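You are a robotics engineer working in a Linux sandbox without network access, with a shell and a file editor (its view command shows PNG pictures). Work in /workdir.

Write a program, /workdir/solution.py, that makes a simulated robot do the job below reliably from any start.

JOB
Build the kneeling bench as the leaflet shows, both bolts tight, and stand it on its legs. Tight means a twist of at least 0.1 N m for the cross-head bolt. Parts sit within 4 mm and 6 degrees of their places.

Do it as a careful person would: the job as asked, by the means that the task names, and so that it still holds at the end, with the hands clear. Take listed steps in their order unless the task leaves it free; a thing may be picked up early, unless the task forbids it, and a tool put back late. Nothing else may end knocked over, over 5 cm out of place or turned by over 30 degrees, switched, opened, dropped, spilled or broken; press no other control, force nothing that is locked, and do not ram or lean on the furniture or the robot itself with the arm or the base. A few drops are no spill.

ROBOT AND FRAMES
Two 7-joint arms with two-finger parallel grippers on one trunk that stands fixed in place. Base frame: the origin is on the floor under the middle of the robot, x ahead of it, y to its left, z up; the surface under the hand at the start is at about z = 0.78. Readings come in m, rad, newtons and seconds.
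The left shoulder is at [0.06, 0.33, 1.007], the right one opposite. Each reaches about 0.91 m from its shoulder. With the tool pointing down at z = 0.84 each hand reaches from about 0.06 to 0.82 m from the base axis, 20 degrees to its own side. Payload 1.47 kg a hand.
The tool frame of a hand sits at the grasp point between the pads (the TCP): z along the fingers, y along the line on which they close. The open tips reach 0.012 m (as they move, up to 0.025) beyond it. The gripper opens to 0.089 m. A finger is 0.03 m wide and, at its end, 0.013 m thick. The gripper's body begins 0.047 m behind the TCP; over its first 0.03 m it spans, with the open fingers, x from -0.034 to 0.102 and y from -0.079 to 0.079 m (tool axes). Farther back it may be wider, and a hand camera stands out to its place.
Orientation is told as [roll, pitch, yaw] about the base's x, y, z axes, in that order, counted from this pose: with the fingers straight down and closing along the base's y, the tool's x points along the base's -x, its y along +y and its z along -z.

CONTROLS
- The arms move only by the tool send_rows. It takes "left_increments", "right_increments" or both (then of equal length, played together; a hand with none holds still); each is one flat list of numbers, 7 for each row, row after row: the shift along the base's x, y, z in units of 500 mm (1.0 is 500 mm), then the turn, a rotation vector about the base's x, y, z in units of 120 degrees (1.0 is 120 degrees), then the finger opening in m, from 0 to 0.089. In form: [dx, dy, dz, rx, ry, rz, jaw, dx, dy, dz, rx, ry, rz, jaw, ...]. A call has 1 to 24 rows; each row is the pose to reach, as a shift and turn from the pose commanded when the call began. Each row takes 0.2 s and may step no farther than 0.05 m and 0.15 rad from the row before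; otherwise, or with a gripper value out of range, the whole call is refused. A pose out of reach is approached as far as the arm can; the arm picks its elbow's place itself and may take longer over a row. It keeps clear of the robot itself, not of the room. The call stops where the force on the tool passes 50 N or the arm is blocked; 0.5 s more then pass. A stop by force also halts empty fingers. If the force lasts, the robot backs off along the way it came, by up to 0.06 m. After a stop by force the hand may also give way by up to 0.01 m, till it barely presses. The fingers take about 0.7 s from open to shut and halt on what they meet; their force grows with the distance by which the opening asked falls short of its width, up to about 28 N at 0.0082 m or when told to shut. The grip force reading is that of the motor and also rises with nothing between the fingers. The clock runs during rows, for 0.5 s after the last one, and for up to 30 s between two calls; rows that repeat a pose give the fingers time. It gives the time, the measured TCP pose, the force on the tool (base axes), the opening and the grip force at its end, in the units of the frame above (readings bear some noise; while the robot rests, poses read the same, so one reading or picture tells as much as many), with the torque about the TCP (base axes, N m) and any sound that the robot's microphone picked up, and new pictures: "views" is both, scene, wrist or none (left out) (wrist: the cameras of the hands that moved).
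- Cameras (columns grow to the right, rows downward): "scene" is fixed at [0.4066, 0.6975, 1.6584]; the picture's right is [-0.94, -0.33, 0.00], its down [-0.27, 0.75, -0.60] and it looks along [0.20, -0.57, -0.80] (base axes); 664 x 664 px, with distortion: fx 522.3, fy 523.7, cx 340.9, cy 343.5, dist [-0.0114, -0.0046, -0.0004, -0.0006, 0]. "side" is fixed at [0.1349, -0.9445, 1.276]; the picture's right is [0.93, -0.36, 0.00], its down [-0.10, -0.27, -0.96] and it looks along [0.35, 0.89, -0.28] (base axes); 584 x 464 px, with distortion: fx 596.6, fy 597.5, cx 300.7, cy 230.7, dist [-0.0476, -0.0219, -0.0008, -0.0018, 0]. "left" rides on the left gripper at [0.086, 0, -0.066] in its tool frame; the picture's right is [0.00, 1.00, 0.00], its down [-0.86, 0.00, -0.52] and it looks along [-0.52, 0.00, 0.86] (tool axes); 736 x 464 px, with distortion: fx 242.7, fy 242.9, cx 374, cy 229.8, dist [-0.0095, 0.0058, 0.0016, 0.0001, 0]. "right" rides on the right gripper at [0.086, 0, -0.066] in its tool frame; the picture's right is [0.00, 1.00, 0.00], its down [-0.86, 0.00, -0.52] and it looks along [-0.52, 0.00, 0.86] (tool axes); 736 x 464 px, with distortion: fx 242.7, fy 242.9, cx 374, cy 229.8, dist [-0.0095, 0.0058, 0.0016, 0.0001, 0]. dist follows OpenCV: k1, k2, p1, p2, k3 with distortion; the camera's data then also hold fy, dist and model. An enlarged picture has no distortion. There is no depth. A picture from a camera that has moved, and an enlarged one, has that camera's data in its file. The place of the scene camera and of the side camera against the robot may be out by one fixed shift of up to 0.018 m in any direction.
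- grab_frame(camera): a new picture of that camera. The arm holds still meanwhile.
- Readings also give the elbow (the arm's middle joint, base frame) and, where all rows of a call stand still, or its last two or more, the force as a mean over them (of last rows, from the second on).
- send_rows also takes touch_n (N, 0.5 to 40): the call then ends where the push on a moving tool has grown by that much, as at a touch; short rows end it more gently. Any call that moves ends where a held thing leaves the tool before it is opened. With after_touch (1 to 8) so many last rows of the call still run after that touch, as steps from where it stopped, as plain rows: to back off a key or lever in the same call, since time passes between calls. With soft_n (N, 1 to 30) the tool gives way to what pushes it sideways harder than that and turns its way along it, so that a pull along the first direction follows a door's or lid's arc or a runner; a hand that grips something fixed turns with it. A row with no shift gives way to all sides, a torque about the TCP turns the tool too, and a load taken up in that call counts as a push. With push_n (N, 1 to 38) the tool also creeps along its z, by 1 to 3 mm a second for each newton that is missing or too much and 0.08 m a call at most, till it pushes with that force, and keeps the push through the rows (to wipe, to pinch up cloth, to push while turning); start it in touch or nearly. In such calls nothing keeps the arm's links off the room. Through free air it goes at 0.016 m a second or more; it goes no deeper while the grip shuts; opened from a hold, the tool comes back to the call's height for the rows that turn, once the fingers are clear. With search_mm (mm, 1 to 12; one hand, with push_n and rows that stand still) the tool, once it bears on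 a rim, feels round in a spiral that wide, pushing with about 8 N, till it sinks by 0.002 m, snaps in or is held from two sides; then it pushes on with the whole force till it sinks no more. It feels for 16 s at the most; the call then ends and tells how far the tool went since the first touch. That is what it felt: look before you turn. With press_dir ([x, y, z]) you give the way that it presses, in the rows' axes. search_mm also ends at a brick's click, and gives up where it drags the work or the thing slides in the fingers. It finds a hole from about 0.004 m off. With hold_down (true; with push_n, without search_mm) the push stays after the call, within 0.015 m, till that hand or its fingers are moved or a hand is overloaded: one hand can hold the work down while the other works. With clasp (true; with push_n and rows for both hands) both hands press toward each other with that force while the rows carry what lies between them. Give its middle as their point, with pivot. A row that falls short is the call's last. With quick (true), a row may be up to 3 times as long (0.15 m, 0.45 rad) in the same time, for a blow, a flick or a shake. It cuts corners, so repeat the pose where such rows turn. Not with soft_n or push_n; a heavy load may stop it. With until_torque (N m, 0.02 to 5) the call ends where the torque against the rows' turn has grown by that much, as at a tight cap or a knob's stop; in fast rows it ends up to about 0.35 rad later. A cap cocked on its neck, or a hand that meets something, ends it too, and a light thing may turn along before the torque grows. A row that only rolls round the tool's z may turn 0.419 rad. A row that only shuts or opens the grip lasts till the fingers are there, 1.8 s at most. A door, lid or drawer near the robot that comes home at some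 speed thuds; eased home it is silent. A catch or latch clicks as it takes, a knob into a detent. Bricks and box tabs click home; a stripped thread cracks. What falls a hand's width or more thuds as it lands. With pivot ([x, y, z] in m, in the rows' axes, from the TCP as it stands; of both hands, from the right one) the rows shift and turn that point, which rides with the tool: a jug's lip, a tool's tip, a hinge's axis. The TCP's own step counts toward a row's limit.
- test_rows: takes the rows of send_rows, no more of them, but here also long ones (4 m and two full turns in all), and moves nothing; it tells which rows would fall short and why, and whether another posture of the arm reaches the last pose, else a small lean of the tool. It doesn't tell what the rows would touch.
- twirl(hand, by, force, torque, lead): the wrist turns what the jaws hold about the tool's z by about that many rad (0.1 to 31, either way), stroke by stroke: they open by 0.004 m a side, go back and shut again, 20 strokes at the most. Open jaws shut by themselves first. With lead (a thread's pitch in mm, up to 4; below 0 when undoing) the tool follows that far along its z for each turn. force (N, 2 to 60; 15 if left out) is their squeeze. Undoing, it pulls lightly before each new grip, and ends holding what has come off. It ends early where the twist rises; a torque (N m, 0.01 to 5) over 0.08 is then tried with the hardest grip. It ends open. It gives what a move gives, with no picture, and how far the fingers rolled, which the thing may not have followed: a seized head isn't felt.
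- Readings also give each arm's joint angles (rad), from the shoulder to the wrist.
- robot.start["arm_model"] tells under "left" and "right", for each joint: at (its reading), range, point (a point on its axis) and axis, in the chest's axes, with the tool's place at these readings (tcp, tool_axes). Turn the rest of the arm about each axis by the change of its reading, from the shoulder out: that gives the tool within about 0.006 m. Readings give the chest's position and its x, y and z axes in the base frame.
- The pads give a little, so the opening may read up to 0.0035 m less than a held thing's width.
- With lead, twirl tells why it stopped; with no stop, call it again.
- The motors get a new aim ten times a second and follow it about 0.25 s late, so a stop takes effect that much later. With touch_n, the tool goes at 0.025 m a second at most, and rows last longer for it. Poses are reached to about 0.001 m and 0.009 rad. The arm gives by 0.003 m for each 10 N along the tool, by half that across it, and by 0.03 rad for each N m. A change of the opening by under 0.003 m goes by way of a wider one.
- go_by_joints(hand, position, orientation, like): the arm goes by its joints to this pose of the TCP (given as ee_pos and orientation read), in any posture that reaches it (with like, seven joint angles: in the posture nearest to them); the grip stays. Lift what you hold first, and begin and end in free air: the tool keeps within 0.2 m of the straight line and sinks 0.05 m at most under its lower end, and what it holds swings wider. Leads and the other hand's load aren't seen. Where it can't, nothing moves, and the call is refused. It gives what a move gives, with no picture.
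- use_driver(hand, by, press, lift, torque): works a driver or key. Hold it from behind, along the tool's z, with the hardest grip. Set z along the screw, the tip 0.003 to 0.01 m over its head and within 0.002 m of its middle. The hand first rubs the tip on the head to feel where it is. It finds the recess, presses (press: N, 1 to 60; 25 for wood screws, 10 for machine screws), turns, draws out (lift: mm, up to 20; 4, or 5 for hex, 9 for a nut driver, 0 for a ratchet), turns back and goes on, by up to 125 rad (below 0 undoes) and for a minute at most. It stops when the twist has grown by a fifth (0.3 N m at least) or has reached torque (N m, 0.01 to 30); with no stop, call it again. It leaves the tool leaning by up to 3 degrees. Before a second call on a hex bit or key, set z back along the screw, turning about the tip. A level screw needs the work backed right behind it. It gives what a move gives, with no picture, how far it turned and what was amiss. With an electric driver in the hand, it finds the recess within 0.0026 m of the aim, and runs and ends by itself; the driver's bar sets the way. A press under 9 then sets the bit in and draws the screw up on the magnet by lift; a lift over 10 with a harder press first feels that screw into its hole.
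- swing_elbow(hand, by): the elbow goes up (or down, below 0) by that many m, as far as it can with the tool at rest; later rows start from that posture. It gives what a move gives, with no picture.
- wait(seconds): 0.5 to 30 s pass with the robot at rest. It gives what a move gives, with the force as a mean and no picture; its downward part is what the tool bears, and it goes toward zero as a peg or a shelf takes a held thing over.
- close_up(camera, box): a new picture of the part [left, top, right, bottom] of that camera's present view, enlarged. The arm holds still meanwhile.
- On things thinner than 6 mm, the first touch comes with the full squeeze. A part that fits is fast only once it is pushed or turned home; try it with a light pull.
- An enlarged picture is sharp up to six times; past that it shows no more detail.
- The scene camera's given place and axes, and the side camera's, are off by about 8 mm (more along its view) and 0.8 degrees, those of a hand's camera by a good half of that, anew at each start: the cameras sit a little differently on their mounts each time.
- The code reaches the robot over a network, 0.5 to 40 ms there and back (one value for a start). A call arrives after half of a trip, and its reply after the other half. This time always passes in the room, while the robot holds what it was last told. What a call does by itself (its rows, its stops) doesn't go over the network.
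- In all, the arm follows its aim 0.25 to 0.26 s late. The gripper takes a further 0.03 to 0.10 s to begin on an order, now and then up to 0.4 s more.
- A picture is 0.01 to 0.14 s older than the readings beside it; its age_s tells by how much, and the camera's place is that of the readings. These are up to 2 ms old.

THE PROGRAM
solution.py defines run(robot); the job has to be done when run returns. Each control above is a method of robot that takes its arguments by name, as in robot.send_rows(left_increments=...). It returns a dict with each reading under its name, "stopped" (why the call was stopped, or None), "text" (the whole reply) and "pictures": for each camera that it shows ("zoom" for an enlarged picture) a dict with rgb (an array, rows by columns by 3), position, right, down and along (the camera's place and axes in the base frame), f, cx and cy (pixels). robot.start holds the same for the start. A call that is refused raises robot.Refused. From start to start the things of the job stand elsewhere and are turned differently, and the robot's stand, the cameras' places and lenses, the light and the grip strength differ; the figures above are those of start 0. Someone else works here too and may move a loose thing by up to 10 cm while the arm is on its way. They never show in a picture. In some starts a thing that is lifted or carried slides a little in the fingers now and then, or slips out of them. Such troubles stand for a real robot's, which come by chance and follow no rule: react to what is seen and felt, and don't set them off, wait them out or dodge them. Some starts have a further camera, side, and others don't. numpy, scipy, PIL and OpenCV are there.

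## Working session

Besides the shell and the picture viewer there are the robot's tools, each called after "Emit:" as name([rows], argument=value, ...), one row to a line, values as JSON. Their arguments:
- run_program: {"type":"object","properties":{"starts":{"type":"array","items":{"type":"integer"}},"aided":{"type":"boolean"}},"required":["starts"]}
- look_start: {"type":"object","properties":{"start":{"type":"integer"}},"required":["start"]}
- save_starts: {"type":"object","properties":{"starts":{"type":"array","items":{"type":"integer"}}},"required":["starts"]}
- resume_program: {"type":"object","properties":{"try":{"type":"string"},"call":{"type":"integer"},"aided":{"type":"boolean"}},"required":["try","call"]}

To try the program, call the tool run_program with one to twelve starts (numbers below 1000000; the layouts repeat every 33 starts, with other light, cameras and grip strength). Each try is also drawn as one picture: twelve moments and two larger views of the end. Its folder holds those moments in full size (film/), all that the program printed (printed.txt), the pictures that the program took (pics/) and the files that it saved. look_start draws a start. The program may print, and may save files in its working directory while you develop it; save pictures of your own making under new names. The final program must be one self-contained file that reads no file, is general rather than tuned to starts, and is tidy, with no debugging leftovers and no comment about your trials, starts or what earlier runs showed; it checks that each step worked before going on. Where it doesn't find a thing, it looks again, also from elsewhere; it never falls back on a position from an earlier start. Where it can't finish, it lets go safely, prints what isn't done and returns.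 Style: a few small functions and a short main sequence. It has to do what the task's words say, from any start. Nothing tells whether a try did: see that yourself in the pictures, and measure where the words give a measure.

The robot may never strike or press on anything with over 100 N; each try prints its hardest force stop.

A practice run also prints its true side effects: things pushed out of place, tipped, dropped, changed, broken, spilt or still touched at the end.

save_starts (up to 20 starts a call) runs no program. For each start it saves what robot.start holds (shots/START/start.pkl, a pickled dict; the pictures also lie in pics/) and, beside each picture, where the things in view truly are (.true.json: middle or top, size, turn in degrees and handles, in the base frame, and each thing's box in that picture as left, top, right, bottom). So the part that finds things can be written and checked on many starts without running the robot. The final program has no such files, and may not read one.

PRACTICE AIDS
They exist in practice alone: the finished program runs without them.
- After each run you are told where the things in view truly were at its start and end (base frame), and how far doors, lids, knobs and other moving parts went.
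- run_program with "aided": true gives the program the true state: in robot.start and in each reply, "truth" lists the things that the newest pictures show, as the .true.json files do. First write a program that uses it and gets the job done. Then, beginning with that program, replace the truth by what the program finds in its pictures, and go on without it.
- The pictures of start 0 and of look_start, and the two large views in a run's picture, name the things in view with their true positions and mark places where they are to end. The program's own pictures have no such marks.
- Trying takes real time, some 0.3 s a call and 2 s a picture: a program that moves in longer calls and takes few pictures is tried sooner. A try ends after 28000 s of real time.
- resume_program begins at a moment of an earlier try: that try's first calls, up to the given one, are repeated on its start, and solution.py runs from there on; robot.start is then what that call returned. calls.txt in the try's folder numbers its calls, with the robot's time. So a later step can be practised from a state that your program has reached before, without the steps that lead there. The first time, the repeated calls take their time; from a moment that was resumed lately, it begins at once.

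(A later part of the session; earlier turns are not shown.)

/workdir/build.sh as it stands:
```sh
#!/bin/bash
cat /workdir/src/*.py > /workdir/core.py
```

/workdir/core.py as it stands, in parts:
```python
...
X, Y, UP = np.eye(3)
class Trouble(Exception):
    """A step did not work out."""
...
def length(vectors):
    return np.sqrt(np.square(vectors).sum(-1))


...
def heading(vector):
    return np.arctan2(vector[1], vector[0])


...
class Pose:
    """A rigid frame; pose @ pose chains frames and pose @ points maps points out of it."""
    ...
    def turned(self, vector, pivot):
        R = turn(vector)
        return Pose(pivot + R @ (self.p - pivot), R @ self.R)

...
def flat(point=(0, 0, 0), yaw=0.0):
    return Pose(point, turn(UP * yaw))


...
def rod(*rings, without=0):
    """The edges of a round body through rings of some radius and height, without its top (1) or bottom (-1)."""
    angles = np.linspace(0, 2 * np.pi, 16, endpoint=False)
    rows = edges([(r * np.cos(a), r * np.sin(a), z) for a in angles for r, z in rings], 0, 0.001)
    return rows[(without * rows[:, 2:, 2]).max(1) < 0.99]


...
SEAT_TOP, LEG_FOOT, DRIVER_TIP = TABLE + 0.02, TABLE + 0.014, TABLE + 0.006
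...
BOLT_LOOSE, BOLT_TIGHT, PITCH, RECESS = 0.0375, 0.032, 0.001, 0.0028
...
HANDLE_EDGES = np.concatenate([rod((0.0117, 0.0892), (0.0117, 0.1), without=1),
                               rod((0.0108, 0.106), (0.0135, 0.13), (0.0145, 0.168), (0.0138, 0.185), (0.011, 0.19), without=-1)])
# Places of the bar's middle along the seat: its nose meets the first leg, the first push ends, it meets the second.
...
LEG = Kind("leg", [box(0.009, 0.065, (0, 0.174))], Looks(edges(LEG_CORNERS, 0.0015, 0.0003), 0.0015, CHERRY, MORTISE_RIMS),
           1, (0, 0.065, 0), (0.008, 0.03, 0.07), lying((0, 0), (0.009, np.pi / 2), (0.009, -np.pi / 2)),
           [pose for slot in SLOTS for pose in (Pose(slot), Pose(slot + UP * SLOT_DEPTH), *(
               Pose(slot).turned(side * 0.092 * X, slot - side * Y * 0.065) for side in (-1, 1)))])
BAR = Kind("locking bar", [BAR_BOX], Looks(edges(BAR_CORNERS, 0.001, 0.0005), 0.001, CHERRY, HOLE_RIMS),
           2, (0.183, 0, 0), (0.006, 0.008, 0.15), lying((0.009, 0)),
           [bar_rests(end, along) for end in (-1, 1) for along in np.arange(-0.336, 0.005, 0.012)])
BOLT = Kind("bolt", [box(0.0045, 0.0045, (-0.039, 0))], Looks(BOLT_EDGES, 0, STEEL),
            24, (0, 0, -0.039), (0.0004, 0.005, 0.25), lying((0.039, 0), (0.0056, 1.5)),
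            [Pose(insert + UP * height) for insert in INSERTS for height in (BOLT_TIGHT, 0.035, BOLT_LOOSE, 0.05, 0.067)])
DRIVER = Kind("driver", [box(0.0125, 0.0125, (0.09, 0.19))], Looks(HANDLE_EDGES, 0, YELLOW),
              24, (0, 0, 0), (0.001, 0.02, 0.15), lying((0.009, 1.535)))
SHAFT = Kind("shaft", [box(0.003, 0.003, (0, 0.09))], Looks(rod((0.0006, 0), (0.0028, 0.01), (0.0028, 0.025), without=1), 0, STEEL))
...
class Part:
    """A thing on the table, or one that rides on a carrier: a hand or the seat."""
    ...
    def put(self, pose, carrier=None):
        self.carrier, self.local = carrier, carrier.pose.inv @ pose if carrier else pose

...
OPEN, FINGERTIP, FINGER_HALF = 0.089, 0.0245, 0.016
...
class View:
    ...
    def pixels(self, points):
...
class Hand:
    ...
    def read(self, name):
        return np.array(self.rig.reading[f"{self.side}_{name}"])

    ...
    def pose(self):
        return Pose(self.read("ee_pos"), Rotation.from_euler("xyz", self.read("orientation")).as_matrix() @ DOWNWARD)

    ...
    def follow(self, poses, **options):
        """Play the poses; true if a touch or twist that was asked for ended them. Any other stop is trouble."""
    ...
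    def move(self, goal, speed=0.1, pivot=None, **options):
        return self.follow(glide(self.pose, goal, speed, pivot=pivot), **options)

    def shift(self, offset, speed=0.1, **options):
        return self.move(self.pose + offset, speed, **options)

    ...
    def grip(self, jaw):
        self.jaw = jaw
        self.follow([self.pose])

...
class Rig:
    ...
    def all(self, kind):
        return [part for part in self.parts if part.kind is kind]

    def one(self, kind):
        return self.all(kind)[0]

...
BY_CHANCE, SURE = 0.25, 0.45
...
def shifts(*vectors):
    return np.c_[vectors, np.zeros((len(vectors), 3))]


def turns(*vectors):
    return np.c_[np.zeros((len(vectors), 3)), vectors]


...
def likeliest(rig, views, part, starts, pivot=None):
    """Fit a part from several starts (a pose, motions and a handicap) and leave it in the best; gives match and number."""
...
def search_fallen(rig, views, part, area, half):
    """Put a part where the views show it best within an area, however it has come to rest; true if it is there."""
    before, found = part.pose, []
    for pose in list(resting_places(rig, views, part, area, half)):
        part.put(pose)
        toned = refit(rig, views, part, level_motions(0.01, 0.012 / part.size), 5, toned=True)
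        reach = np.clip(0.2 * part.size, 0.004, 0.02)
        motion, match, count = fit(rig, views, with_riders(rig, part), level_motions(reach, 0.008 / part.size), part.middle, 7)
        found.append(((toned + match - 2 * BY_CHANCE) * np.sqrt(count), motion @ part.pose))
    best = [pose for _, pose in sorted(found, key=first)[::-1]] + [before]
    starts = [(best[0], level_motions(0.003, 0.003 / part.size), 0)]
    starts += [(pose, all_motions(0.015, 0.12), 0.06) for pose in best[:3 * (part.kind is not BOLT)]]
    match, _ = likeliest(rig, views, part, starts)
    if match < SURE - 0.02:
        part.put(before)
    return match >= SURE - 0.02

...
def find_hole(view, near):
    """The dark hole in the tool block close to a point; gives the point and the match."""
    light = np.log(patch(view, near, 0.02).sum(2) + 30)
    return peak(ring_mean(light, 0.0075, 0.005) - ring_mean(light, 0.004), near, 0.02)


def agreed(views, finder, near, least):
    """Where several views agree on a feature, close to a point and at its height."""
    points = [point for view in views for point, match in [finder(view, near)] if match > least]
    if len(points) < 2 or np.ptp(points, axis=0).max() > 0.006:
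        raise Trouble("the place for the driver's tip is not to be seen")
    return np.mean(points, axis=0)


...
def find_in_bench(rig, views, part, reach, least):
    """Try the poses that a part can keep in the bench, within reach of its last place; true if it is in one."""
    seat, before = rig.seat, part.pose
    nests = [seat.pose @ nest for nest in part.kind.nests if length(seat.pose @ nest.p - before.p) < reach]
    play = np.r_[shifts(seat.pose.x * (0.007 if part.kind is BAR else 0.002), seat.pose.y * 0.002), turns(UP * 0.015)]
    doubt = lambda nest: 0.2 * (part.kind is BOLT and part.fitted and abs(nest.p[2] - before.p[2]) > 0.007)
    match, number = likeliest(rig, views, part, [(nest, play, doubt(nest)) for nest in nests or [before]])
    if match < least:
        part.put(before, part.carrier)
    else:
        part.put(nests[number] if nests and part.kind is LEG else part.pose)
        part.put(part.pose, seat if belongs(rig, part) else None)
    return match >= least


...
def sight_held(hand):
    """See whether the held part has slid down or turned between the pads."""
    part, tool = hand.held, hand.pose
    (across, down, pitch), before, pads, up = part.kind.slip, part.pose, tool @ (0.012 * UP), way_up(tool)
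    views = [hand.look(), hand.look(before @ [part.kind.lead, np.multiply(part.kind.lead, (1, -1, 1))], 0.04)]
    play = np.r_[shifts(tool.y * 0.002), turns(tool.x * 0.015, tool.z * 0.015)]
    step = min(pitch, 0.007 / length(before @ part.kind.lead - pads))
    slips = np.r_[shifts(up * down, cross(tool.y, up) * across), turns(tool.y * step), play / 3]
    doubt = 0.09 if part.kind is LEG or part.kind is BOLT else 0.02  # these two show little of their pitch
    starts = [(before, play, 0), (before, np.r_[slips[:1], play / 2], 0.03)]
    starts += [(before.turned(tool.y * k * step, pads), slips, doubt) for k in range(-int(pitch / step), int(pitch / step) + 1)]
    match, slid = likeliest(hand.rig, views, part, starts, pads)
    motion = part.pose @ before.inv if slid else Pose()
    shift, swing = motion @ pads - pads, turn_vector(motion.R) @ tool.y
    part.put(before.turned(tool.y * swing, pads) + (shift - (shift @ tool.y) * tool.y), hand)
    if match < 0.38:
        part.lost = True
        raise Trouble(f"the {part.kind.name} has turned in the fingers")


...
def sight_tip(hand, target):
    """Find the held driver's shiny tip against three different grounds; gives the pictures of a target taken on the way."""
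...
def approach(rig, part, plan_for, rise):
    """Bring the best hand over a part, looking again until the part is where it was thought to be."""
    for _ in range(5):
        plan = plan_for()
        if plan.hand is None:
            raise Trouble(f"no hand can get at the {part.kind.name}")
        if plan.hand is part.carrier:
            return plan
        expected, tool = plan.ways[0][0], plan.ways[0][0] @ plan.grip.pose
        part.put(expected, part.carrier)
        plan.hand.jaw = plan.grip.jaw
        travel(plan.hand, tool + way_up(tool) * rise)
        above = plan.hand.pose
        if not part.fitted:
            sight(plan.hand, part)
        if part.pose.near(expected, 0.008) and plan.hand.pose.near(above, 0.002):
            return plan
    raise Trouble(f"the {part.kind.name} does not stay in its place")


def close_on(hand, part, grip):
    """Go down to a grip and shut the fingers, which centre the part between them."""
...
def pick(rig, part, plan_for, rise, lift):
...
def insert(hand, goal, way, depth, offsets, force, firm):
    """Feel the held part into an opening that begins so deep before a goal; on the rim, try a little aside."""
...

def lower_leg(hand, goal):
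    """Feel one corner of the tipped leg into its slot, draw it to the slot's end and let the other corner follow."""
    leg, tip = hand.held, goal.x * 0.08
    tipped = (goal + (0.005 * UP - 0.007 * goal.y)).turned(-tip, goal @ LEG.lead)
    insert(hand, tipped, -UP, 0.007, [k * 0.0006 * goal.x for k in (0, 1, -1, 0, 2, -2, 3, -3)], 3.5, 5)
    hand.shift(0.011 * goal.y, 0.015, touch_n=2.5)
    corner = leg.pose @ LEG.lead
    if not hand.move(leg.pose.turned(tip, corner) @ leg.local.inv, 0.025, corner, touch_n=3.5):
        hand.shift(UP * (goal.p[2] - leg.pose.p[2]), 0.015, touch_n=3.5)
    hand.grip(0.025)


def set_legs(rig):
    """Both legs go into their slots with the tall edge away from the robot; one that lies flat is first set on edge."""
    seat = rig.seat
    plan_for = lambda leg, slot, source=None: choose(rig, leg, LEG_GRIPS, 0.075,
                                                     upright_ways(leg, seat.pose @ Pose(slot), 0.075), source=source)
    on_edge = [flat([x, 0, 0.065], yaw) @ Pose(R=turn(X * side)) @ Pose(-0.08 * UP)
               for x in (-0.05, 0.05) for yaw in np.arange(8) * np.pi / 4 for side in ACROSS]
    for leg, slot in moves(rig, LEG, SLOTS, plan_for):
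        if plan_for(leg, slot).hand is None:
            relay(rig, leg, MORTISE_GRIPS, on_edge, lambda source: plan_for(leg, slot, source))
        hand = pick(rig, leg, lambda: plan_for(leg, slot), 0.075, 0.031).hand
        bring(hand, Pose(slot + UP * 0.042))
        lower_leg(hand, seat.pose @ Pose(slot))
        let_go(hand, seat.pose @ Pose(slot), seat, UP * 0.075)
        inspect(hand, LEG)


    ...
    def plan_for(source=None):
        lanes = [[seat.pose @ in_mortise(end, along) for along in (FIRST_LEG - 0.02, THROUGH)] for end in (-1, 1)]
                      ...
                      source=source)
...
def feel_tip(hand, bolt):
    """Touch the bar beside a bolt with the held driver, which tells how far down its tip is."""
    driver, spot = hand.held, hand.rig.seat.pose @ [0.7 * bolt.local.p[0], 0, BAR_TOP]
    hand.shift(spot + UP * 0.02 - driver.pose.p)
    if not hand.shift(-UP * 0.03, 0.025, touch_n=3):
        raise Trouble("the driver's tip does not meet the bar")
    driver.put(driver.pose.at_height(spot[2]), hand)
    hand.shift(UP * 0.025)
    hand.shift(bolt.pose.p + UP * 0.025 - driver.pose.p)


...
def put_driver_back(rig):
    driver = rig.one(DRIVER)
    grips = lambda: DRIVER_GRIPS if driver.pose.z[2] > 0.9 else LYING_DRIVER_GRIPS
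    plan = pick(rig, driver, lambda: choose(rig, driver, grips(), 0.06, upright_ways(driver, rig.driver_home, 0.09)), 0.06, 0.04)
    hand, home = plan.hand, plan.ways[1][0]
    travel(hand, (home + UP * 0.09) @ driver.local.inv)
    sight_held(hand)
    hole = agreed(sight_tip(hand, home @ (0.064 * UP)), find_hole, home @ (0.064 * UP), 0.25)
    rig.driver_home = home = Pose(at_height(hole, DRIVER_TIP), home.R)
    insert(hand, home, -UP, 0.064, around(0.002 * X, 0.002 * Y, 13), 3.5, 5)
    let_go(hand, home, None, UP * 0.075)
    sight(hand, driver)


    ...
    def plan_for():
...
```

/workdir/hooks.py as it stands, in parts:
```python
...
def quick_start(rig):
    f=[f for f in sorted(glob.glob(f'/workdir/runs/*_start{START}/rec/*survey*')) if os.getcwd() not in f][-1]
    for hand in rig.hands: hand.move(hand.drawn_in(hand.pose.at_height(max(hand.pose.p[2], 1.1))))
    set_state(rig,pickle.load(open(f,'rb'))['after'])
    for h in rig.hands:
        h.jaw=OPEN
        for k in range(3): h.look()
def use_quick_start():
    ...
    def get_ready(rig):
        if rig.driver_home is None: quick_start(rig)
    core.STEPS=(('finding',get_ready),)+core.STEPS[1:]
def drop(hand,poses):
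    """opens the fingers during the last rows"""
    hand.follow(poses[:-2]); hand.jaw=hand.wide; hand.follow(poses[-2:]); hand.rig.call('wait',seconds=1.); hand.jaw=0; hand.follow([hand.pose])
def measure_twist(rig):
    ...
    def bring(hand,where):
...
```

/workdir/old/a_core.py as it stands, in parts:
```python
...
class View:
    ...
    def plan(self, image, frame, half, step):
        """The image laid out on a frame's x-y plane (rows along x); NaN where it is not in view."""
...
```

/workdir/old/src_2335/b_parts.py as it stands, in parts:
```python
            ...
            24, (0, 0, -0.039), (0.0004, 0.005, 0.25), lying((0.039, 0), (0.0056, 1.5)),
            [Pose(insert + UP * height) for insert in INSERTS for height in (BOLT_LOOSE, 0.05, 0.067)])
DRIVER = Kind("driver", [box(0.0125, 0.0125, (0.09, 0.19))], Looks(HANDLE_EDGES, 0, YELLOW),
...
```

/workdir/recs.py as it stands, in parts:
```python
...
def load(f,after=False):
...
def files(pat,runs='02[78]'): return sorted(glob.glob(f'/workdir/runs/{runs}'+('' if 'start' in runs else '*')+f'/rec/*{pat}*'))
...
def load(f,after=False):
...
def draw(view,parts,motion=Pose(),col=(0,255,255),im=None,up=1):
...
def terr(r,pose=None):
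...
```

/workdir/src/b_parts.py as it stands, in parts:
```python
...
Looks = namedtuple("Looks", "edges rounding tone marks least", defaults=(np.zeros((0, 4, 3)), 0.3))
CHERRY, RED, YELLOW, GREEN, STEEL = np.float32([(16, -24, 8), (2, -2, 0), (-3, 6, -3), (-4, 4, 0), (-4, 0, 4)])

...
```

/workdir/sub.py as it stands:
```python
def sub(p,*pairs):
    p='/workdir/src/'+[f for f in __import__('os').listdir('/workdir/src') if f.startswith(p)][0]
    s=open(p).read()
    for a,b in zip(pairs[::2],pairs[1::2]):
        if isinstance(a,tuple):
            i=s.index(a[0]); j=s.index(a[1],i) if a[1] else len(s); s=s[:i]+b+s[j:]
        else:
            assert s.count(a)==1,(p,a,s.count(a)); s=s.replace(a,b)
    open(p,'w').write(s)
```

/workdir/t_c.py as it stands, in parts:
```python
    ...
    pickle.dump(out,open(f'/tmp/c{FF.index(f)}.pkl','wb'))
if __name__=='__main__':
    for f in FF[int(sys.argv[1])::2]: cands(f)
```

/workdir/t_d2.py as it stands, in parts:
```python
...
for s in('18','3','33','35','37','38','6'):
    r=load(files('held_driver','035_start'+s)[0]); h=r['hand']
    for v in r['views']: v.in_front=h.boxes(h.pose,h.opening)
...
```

```bash
cd /workdir && export OMP_NUM_THREADS=1 && sed -i 's/(-4, 4, 0), (-4, 0, 4)\])/(-4, 4, 0), (-5, 0, 3.7)])/' src/b_parts.py && ./build.sh && sed -i "s/    for f in FF\[int(sys.argv\[1\])::2\]: cands(f)/    for f in [f for f in FF if sys.argv[2] in f and 'start12' not in f][int(sys.argv[1])::2]: cands(f)/" t_c.py && (python t_c.py 0 bolt > /tmp/a.txt 2>&1 &  python t_c.py 1 bolt > /tmp/b.txt 2>&1; wait; cat /tmp/a.txt /tmp/b.txt | sort -n)
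```

```text
0 038_3/007_drop_bolt tilt 85 GOOD t0.41/0.40 m0.50 n258 BAD t0.35/0.35 m0.47 n256 | t0.35/0.34 m0.46 n256
1 038_3/008_drop_bolt tilt 85 GOOD t0.41/0.41 m0.54 n260 BAD t0.49/0.49 m0.48 n100 | t0.48/0.48 m0.47 n104
3 038_33/007_drop_bolt tilt 85 GOOD t0.45/0.45 m0.45 n230 BAD t0.39/0.38 m0.45 n256 | t0.37/0.37 m0.44 n256
4 038_33/008_drop_bolt tilt 0 GOOD t0.46/0.46 m0.46 n256 BAD t0.43/0.43 m0.45 n221 | t0.40/0.40 m0.44 n242
5 038_40/001_drop_bolt tilt 0 GOOD t0.55/0.54 m0.53 n252 BAD t0.40/0.40 m0.51 n162 | t0.44/0.45 m0.41 n116
6 038_40/002_drop_bolt tilt 0 GOOD t0.54/0.54 m0.43 n256 BAD t0.30/0.31 m0.46 n262 | t0.38/0.37 m0.39 n224
8 038_6/001_drop_bolt tilt 85 GOOD t0.53/0.53 m0.54 n260 BAD t0.43/0.44 m0.43 n100 | t0.30/0.28 m0.37 n166
9 038_6/002_drop_bolt tilt 0 GOOD t0.61/0.61 m0.59 n256 BAD t0.49/0.47 m0.45 n260 | t0.45/0.45 m0.45 n254
11 038_68/001_drop_bolt tilt 85 GOOD t0.52/0.52 m0.47 n260 BAD t0.28/0.26 m0.37 n256 | t0.30/0.31 m0.26 n59
12 038_68/002_drop_bolt tilt 85 GOOD t0.50/0.47 m0.47 n208 BAD t0.42/0.41 m0.45 n252 | t0.42/0.41 m0.44 n252
14 038_71/007_drop_bolt tilt 0 GOOD t0.50/0.50 m0.50 n256 BAD t0.38/0.35 m0.48 n260 | t0.30/0.26 m0.47 n256
17 047_106/042_locate_bolt tilt 0 GOOD t0.47/0.47 m0.55 n256 BAD t0.26/0.25 m0.43 n260 | t0.34/0.34 m0.52 n42
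21 037_68/046_locate_bolt tilt 0 GOOD BAD t0.36/0.36 m0.40 n321 | t0.32/0.32 m0.38 n320
22 037_83/042_locate_bolt tilt 0 GOOD BAD t0.35/0.33 m0.47 n299 | t0.36/0.36 m0.47 n256
25 048_106/029_locate_bolt tilt 85 GOOD t0.39/0.38 m0.51 n260 BAD t0.39/0.39 m0.41 n244 | t0.45/0.45 m0.44 n135
26 048_106/032_locate_bolt tilt 85 GOOD t0.40/0.40 m0.48 n192 BAD t0.37/0.32 m0.49 n207 | t0.36/0.32 m0.47 n179
39 048_3/029_locate_bolt tilt 85 GOOD t0.47/0.47 m0.48 n258 BAD t0.38/0.36 m0.48 n200 | t0.33/0.33 m0.45 n256
40 048_3/032_locate_bolt tilt 85 GOOD t0.46/0.46 m0.49 n386 BAD t0.33/0.32 m0.45 n388 | t0.37/0.35 m0.46 n254
41 048_3/034_locate_bolt tilt 85 GOOD t0.45/0.46 m0.50 n388 BAD t0.44/0.44 m0.47 n253 | t0.44/0.44 m0.47 n253
```

```bash
cd /workdir && export OMP_NUM_THREADS=1 && cat > t_x.py <<'E'
from recs import *
r=load('/workdir/runs/048_start85/rec/053_bit_driver.pkl',True); rig=r['rig']; near=rig.driver_home@(0.064*UP); ims=[]
print(near,[t['centre'] for t in r['truth'] if t['name']=='tool block'],r['hand'].pose.z)
for v in r['views'][1::2]:
    p,m=find_hole(v,near); print((p-near)*1000,m)
    im=v.rgb[...,::-1].copy(); cv2.circle(im,tuple(v.pixels(near).astype(int)),3,(0,0,255),-1); cv2.circle(im,tuple(v.pixels(p).astype(int)),3,(0,255,0),-1); ims.append(cv2.resize(im,(490,309)))
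for v in r['views'][0::2]: ims.append(cv2.resize(v.rgb[...,::-1],(490,309)))
cv2.imwrite('pics/m.png',np.vstack([np.hstack(ims[k:k+3]) for k in (0,3)]))
E
python t_x.py
```

```text
[ 0.8  -0.11  0.85] [[0.776, -0.08, 0.815]] [ 0.33  0.61 -0.72]
[ 1.04 -0.2   0.  ] 0.3619008
[ 1.6  -0.04  0.  ] 0.17335129
[ 7.58 20.2   0.  ] 0.02680254
```

View /workdir/pics/m.png

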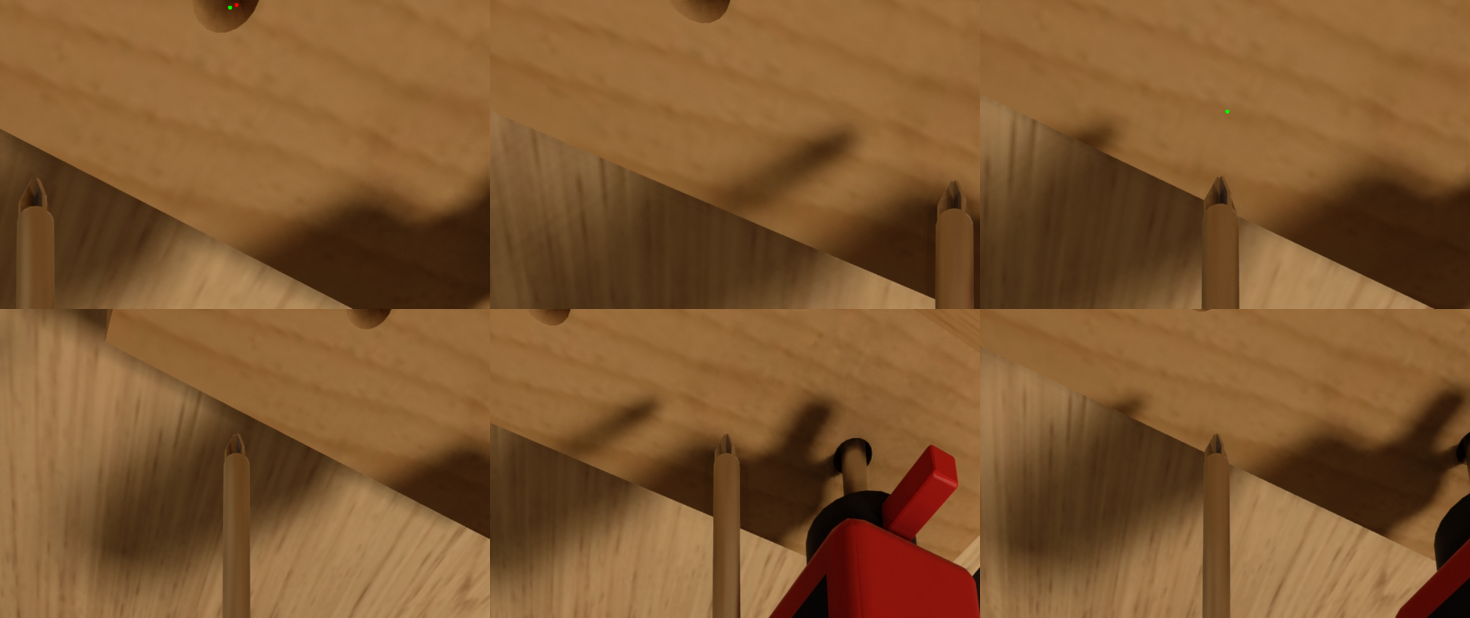

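```bash
cd /workdir && export OMP_NUM_THREADS=1 && python - <<'E'
from sub import sub
sub('b',"for height in (BOLT_TIGHT, 0.035, BOLT_LOOSE, 0.05, 0.067)])","for height in (BOLT_LOOSE, 0.05, 0.067)])")
sub('f',('    play = np.r_[shifts(seat.pose.x * (0.007','    if match < least:'),
'''    if not nests or (part.kind is BOLT and part.fitted):
        nests = [before]
    play = np.r_[shifts(seat.pose.x * (0.007 if part.kind is BAR else 0.002), seat.pose.y * 0.002), turns(UP * 0.015)]
    match, number = likeliest(rig, views, part, [(nest, play, 0) for nest in nests])
''',
"nests[number] if nests and part.kind is LEG else part.pose","nests[number] if part.kind is LEG else part.pose",
"    doubt = 0.09 if part.kind is LEG or part.kind is BOLT else 0.02  # these two show little of their pitch\n",
"    doubt = 0.02 if part.kind is BAR else 0.09  # the others show little of their pitch\n")
sub('e',('    match, _ = likeliest(rig, views, part, starts)\n',None),'''    there = likeliest(rig, views, part, starts)[0] > SURE + (-0.02 if part.kind is BOLT else 0.05)
    if not there:
        part.put(before)
    return there
''')
sub('g','''        if plan.hand is None:
            raise''','''        if plan.hand is None:
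            part.lost = not part.carrier
            raise''',
'''    hole = agreed(sight_tip(hand, home @ (0.064 * UP)), find_hole, home @ (0.064 * UP), 0.25)
''','''    hole = home @ (0.064 * UP)
    views = sight_tip(hand, hole)
    with contextlib.suppress(Trouble):  # a hand that leans far does not see the hole, and goes by where it took the driver
        hole = agreed(views, find_hole, hole, 0.25)
''',
"if not hand.shift(-UP * 0.03, 0.025, touch_n=3):\n        raise Trouble(\"the driver's tip","if not hand.shift(-UP * 0.04, 0.025, touch_n=3):\n        raise Trouble(\"the driver's tip",
)
E
./build.sh; cat > t_h.py <<'E'
from recs import *
import sys
for f in files('held_driver','04[78]')[int(sys.argv[1])::2]:
    r=load(f); p=r['part']; h=r['hand']; V=list(r['views']); h.look=lambda *a:V.pop(0)
    try: e0,_,t=terr(r)
    except ValueError: continue
    if not V: continue
    old=terr(load(f,True))[0]
    try: sight_held(h); res=''
    except Trouble as e: res='TROUBLE'
    e,_,t=terr(r)
    if max(length(e),length(old))>3 or res: print(f[14:].replace('/rec','')[:-16],'before',e0.round(0),'old',old.round(0),'new',e.round(0),'tilt %.0f/%d'%(np.degrees(np.arccos(min(1,p.pose.z[2]))),t['tilt']),res,flush=True)
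E
(python t_h.py 0 > /tmp/a.txt 2>&1 &  python t_h.py 1 > /tmp/b.txt 2>&1; wait; cat /tmp/a.txt /tmp/b.txt | sort)
```

```text
047_start106/071 before [-5.  2.  1.] old [ -5.   2. -10.] new [ -5.   2. -10.] tilt 0/6 
047_start106/072 before [ -5.  -1. -10.] old [-5. -1. -9.] new [ -5.  -1. -10.] tilt 0/6 
047_start108/063 before [-3.  1.  2.] old [-4. -1. -5.] new [-3.  1. -2.] tilt 0/4 
047_start108/066 before [-7. -9. 18.] old [-4. -1. -9.] new [-7. -9. 18.] tilt 0/1 
047_start108/069 before [-6.  6. -1.] old [-13.  -6. -13.] new [-14.  -8. -12.] tilt 9/10 TROUBLE
048_start133/047 before [ 3.  1. -5.] old [-1. -0. -1.] new [ 3.  1. -2.] tilt 0/4 
048_start133/053 before [ 1. -0.  0.] old [-1.  1. -3.] new [ 1. -0.  2.] tilt 0/0 
048_start137/042 before [-0.  0. -0.] old [-5. -1. -9.] new [-0.  0. -0.] tilt 0/1 
048_start137/044 before [-3. -2. -9.] old [-3. -2. -9.] new [-3. -2. -9.] tilt 0/6 
048_start137/045 before [ -3.  -3. -10.] old [-0. -0. -0.] new [ -3.  -3. -10.] tilt 0/6 
048_start137/049 before [-2. -2.  0.] old [ 3.  2. -5.] new [-2. -1.  6.] tilt 0/1 
048_start137/051 before [-2. -2. -6.] old [0. 0. 0.] new [-2. -2. -6.] tilt 0/9 
048_start137/053 before [ 1. -4.  0.] old [ 0.  2. -4.] new [ 1. -4.  8.] tilt 0/1 
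048_start137/054 before [-2.  0. -4.] old [-2.  0. -4.] new [-2.  0. -4.] tilt 0/9 
048_start137/056 before [-1.  0. -4.] old [4. 0. 9.] new [-1.  0. -4.] tilt 0/9 
048_start137/057 before [ 4. -0.  8.] old [-2.  0. -4.] new [ 4. -0.  8.] tilt 0/3 
048_start141/047 before [-0.  2. -5.] old [-4. -2. -7.] new [-0.  2.  1.] tilt 1/2 
048_start141/056 before [ 2.  2. -0.] old [ 1. -0. -0.] new [2. 2. 5.] tilt 0/1 
048_start143/042 before [-0. -0. -0.] old [-3. -1. -6.] new [-0. -0. -0.] tilt 0/0 
048_start143/044 before [-2. -3. -7.] old [-1. -1. -2.] new [-2. -3. -7.] tilt 0/5 
048_start143/047 before [3. 2. 0.] old [-2. -2. -4.] new [3. 2. 8.] tilt 0/0 
048_start143/049 before [ 2. -4.  1.] old [-1.  2. -4.] new [-1.  2. -4.] tilt 7/2 
048_start143/051 before [-0. -2. -4.] old [-0. -2. -3.] new [-0. -2. -4.] tilt 0/9 
048_start143/053 before [ 6. -1.  0.] old [-1.  0. -1.] new [ 6. -1. 12.] tilt 0/3 
048_start143/054 before [-1.  0. -1.] old [3. 0. 9.] new [-1.  0. -1.] tilt 0/10 
048_start146/051 before [-0. -0. -5.] old [-3. -3. -8.] new [-0. -0. -1.] tilt 0/2 
048_start146/052 before [-3. -2. -9.] old [-1.  0.  1.] new [-3. -2. -8.] tilt 4/2 
048_start146/056 before [2. 1. 0.] old [-0.  0. -0.] new [2. 1. 4.] tilt 1/1 
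048_start3/049 before [0. 0. 1.] old [-4.  1. -8.] new [0. 0. 1.] tilt 0/1 
048_start3/051 before [-2. -2. -8.] old [-2. -2. -8.] new [-2. -2. -8.] tilt 0/5 
048_start3/052 before [-2. -3. -8.] old [-2. -3. -8.] new [-2. -3. -8.] tilt 0/5 
048_start3/054 before [-3. -3. -8.] old [-3. -3. -8.] new [-3. -3. -8.] tilt 0/5 
048_start3/057 before [ 0.  0. -7.] old [2. 1. 4.] new [0. 0. 0.] tilt 0/3 
048_start3/059 before [ 2. -1.  0.] old [ 1. -1.  4.] new [ 2. -1.  4.] tilt 1/1 
048_start3/061 before [2. 2. 5.] old [1. 2. 4.] new [2. 2. 6.] tilt 0/2 
048_start3/064 before [ 0.  1. -4.] old [-1. -0. -3.] new [0. 1. 2.] tilt 0/2 
048_start3/066 before [-1. -1. -0.] old [ 2.  1. -3.] new [-1. -1.  4.] tilt 0/1 
048_start3/067 before [-2.  1. -3.] old [-2.  1. -3.] new [-2.  1. -3.] tilt 0/3 
048_start85/040 before [-3. -6. -0.] old [ 2.  4. -3.] new [ 2.  4. -3.] tilt 9/1 
048_start85/042 before [-2. -4. -3.] old [-1. -3. -3.] new [-2. -4. -3.] tilt 0/10 
048_start85/044 before [ 1. -2. -0.] old [-2.  3. -2.] new [-2.  3. -2.] tilt 3/1 
048_start85/046 before [-1. -3. -2.] old [-1. -2. -2.] new [-1. -3. -2.] tilt 0/4 
```

```bash
cd /workdir && export OMP_NUM_THREADS=1 && cat > t_x.py <<'E'
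from recs import *
ims=[]
for f in ('137/rec/042','143/rec/047','85/rec/040','143/rec/053'):
    r=load(f'/workdir/runs/048_start{f}_held_driver.pkl'); p=r['part']; rig=r['rig']; e,_,t=terr(r); p.put(p.pose+-e/1000,p.carrier)
    print(p.local.p,p.local.z,t['tilt'])
    v=r['views'][0]; ims.append(draw(v,[p,rig.one(SHAFT)],up=2)[100:928,500:1000][::1]); v=r['views'][1]
    ims[-1]=np.vstack([cv2.resize(ims[-1],(368,610)),cv2.resize(draw(v,[p,rig.one(SHAFT)]),(736,464))[:,184:552]])
cv2.imwrite('pics/m.png',np.hstack(ims))
E
python t_x.py
```

```text
[-0.    0.    0.15] [ 0. -0. -1.] 1
[-0.   -0.    0.16] [ 0.03 -0.   -1.  ] 0
[ 0.1  -0.    0.13] [-0.64 -0.   -0.76] 1
[-0.01  0.    0.15] [ 0.07  0.   -1.  ] 3
```

View /workdir/pics/m.png

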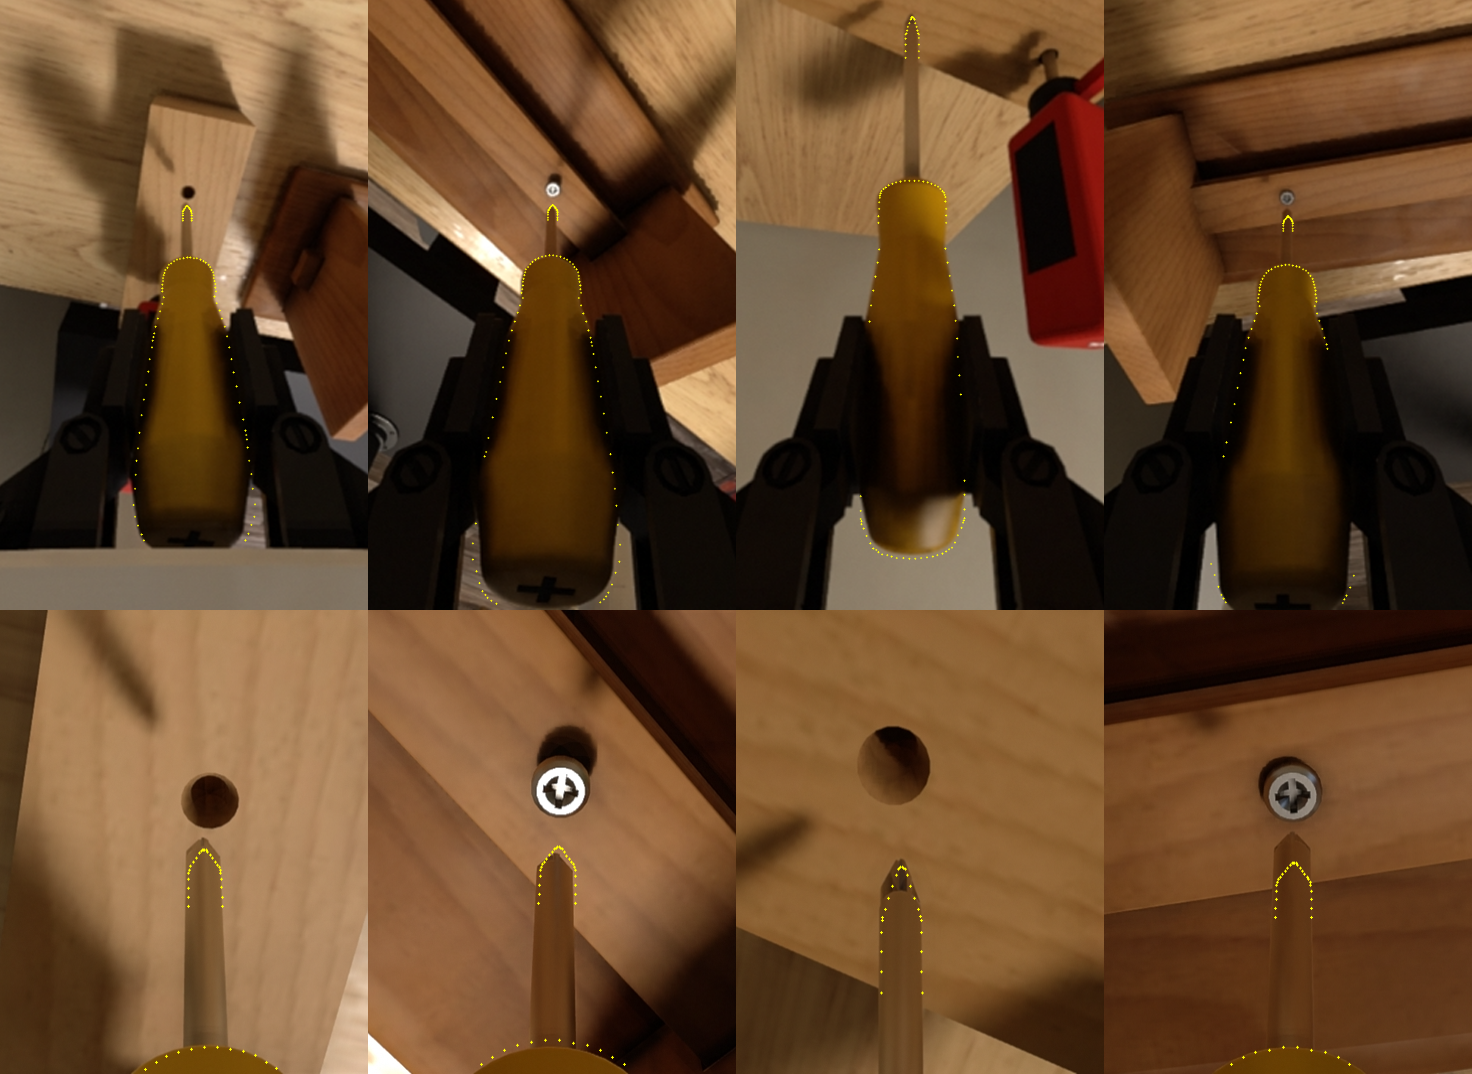

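```bash
cd /workdir && export OMP_NUM_THREADS=1 && cat > t_h.py <<'E'
from recs import *
import sys,inspect as I
src=I.getsource(core.sight_held)
def variant(top,shaft,doubt):
    E=np.concatenate([rod((0.0117, 0.0892), (0.0117, 0.1), without=1), rod((0.0108, 0.106), (0.0135, 0.13), *top, without=-1)])
    K=DRIVER._replace(looks=DRIVER.looks._replace(edges=E))
    core.with_riders=(lambda rig,p:[p]+[o for o in rig.parts if o.carrier is p]) if shaft else (lambda rig,p:[p])
    exec(src.replace('else 0.09','else %f'%doubt),vars(core)); errs=[]
    for f in FS:
        r=load(f); p=r['part']; h=r['hand']; V=list(r['views']); h.look=lambda *a:V.pop(0); p.kind=K
        try: e0,_,t=terr(r)
        except ValueError: continue
        try: core.sight_held(h)
        except Trouble as e: pass
        errs.append(length(terr(r)[0]))
    errs=np.array(errs); print(top,shaft,doubt,'n',len(errs),'mean %.1f >3: %d >5: %d >8: %d'%(errs.mean(),(errs>3).sum(),(errs>5).sum(),(errs>8).sum()),flush=True)
FS=[f for f in files('held_driver','048') if not('start85' in f and int(f.split('/')[-1][:3])>52)]
A=((0.0145, 0.168), (0.0138, 0.185), (0.011, 0.19)); B=((0.0145, 0.165), (0.0125, 0.186), (0.0095, 0.19)); C=((0.0143, 0.165), (0.0130, 0.185), (0.0100, 0.189))
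if __name__=='__main__':
  for v in [(A,0,.02),(B,0,.02),(A,1,.02),(B,1,.02),(B,1,.04),(C,1,.02)][int(sys.argv[1])::2]: variant(*v)
E
time (python t_h.py 0 > /tmp/a.txt 2>&1 &  python t_h.py 1 > /tmp/b.txt 2>&1; wait; cat /tmp/a.txt /tmp/b.txt | sort)
```

```text
((0.0143, 0.165), (0.013, 0.185), (0.01, 0.189)) 1 0.02 n 65 mean 4.7 >3: 33 >5: 28 >8: 12
((0.0145, 0.165), (0.0125, 0.186), (0.0095, 0.19)) 0 0.02 n 65 mean 2.7 >3: 23 >5: 11 >8: 2
((0.0145, 0.165), (0.0125, 0.186), (0.0095, 0.19)) 1 0.02 n 65 mean 4.4 >3: 34 >5: 29 >8: 8
((0.0145, 0.165), (0.0125, 0.186), (0.0095, 0.19)) 1 0.04 n 65 mean 4.4 >3: 34 >5: 29 >8: 8
((0.0145, 0.168), (0.0138, 0.185), (0.011, 0.19)) 0 0.02 n 65 mean 3.2 >3: 28 >5: 13 >8: 10
((0.0145, 0.168), (0.0138, 0.185), (0.011, 0.19)) 1 0.02 n 65 mean 4.8 >3: 39 >5: 30 >8: 11
real	3m39.229s
user	7m10.974s
sys	0m2.672s
```

```bash
cd /workdir && export OMP_NUM_THREADS=1 && python - <<'E'
from sub import sub
sub('b',"(0.0145, 0.168), (0.0138, 0.185), (0.011, 0.19), without","(0.0145, 0.165), (0.0125, 0.186), (0.0095, 0.19), without")
sub('f',"    doubt = 0.02 if part.kind is BAR else 0.09  # the others show little of their pitch\n",
"    doubt = 0.09 if part.kind is LEG or part.kind is BOLT else 0.02  # these two show little of their pitch\n")
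sub('g',('def lower_leg','def set_legs'),'''def take_deeper(hand, plan):
    """If the held leg has slid far, stand it on the seat and move the barely opened fingers down to their grip."""
    leg = hand.held
    if (leg.pose @ plan.grip.pose).p[2] < hand.pose.p[2] - 0.012:
        hand.shift(-UP * 0.04, 0.025, touch_n=2)
        leg.put(flat(leg.pose.p, heading(leg.pose.x)))
        hand.grip(0.025)
        close_on(hand, leg, plan.grip)
        hand.shift(UP * 0.031, 0.05)
        sight_held(hand)


def lower_leg(hand, goal):
    """Feel one corner of the tipped leg into its slot, draw it to the slot's end and let the other corner follow."""
    leg, tip = hand.held, goal.x * 0.08
    tipped = (goal + (0.005 * UP - 0.007 * goal.y)).turned(-tip, goal @ LEG.lead)
    insert(hand, tipped, -UP, 0.007, [k * 0.0006 * goal.x for k in (0, 1, -1, 0, 2, -2, 3, -3)], 3.5, 5)
    hand.shift(0.011 * goal.y, 0.015, touch_n=2.5)
    corner = leg.pose @ LEG.lead
    if not hand.move(leg.pose.turned(tip, corner) @ leg.local.inv, 0.025, corner, touch_n=3.5):
        hand.shift(UP * (goal.p[2] - leg.pose.p[2]), 0.015, touch_n=3.5)
    sight_held(hand)
    if (leg.pose @ LEG.lead)[2] > SEAT_TOP - 0.002:
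        raise Trouble("the leg has slid up in the fingers instead of going into its slot")
    hand.grip(0.025)


''',
'''        hand = pick(rig, leg, lambda: plan_for(leg, slot), 0.075, 0.031).hand
        bring(hand, Pose(slot + UP * 0.042))
''','''        plan = pick(rig, leg, lambda: plan_for(leg, slot), 0.075, 0.031)
        hand = plan.hand
        bring(hand, Pose(slot + UP * 0.042))
        take_deeper(hand, plan)
''')
s=open('hooks.py').read()
s=s.replace("    for h in rig.hands:\n        h.jaw=OPEN","    if rig.driver_home is None:\n        d=rig.one(DRIVER); rig.driver_home=d.pose\n        if not rig.all(SHAFT): rig.parts.append(Part(SHAFT,d.pose)); rig.one(SHAFT).put(d.pose,d)\n    for h in rig.hands:\n        h.jaw=OPEN")
open('hooks.py','w').write(s)
E
./build.sh; grep -h "held leg" runs/04[78]*/log.txt | awk '{print $7}' | sort -n | uniq -c | tail -12 | tr '\n' ';'; grep -h -B3 "lower_leg" runs/048_start1[34][0-9]/log.txt | cut -c1-140 | head -24
```

```text
      1 1.2;      1 1.3;      2 1.4;      1 1.6;      1 1.7;      2 1.9;      1 5.0;      1 5.7;      1 5.8;      1 14.7;      1 21.1;      1 31.7;106 162.2      r {'touch_n': 2.5} [0.3048, -0.3373, 0.9517] F [0.5, -1.2, -0.3] M [0.04, -0.12, 0.0] jaw 0.0181 stopped in row 6 (right hand
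107 163.9      r {'touch_n': 3.5} [0.3171, -0.3366, 0.9462] F [0.0, -1.1, -1.7] M [-0.09, -0.02, -0.05] jaw 0.0181
108 166.0      r {'touch_n': 3.5} [0.3174, -0.3366, 0.941] F [0.9, 0.0, 1.4] M [-0.06, 0.08, -0.02] jaw 0.0181 stopped in row 5 (right hand)
109 166.9 lower_leg right [ 0.3168 -0.3357  0.9409] lean 0.30 roll 0.0 q7 -0.1 jaw 0.0255
--
140 204.1 insert right [ 0.2942 -0.0173  0.9388] lean 0.08 roll 2.2 q7 -2.4 jaw 0.018
141 205.8      r {'touch_n': 2.5} [0.2874, -0.0179, 0.939] F [-0.3, 0.2, -1.7] M [0.06, 0.07, 0.01] jaw 0.018 stopped in row 6 (right hand):
142 207.4      r {'touch_n': 3.5} [0.2942, -0.0172, 0.9366] F [-1.2, 0.1, -1.1] M [-0.01, 0.02, 0.03] jaw 0.018 stopped in row 5 (right hand
143 208.3 lower_leg right [ 0.2942 -0.0172  0.9365] lean 0.02 roll 2.2 q7 -2.4 jaw 0.0258
--
104 160.9      l {'touch_n': 2.5} [0.3415, 0.211, 0.9567] F [1.4, 0.7, -1.6] M [0.03, -0.17, -0.02] jaw 0.018
105 162.7      l {'touch_n': 3.5} [0.3539, 0.2109, 0.9525] F [-1.0, -0.1, -2.2] M [-0.07, 0.04, 0.1] jaw 0.018
106 163.6      l {'touch_n': 3.5} [0.354, 0.2119, 0.9483] F [0.2, -1.5, -0.6] M [-0.22, 0.07, 0.06] jaw 0.018
107 164.5 lower_leg left [0.3538 0.2119 0.9472] lean 0.45 roll 0.6 q7 0.8 jaw 0.0256
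--
138 203.6      l {'touch_n': 2.5} [0.3541, -0.1097, 0.9381] F [0.2, 0.1, -2.1] M [-0.01, -0.03, 0.02] jaw 0.018 stopped in row 6 (left hand)
139 205.3      l {'touch_n': 3.5} [0.3659, -0.1092, 0.934] F [0.8, 0.7, -1.5] M [0.06, 0.06, 0.0] jaw 0.018
140 206.3      l {'touch_n': 3.5} [0.3658, -0.109, 0.9302] F [0.5, -0.1, -1.4] M [0.0, 0.05, 0.03] jaw 0.018
141 207.4 lower_leg left [ 0.3658 -0.109   0.9303] lean 0.01 roll -2.2 q7 -2.1 jaw 0.0258
--
116 179.6      l {'touch_n': 2.5} [0.4119, 0.2692, 0.954] F [1.0, -0.5, -2.5] M [0.05, -0.16, 0.11] jaw 0.0182 stopped in row 6 (left hand):
117 181.3      l {'touch_n': 3.5} [0.4248, 0.2687, 0.9506] F [-0.4, 1.1, -1.4] M [0.15, -0.05, 0.25] jaw 0.0182
118 182.7      l {'touch_n': 3.5} [0.425, 0.2688, 0.9476] F [0.6, 0.5, -0.3] M [0.03, 0.02, 0.24] jaw 0.0182 stopped in row 2 (left hand): t
119 183.6 lower_leg left [0.425  0.2688 0.9476] lean 0.45 roll 0.2 q7 0.3 jaw 0.0243
```

```bash
cd /workdir && ./build.sh && wc -l core.py src/*.py && cat build.sh && cat solution.py && ls
```

```text
  1787 core.py
   133 src/a_geometry.py
   145 src/b_parts.py
   258 src/c_robot.py
   130 src/d_plan.py
   229 src/e_fit.py
   272 src/f_sight.py
   548 src/g_steps.py
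    72 src/h_main.py
  3574 total
#!/bin/bash
cat /workdir/src/*.py > /workdir/core.py
import sys; sys.path.insert(0,'/workdir')
import hooks
hooks.use_quick_start()
F={3:(hooks.BOLT,1,(0.02,0.052,0.05)),12:(hooks.BOLT,.6),13:(hooks.LEG,.85)}
if hooks.START in F: hooks.force_drop(*F[hooks.START])
from spy import run
__pycache__
build.sh
core.py
exp_tight.py
fake.py
hooks.py
lay.py
mont.py
old
pics
recs.py
runs
shots
solution.py
spy.py
src
start0
stubs.py
sub.py
t_a.py
t_bit.py
t_c.py
t_conf.py
t_d2.py
t_drv.py
t_fall.py
t_h.py
t_h2.py
t_hd.py
t_hd2.py
t_hd3.py
t_hd4.py
t_head.py
t_held.py
t_leg.py
t_loc.py
t_pres.py
t_q.py
t_s3.py
t_seat2.py
t_survey.py
t_x.py
t_y.py
watch.py
x0.npy
```

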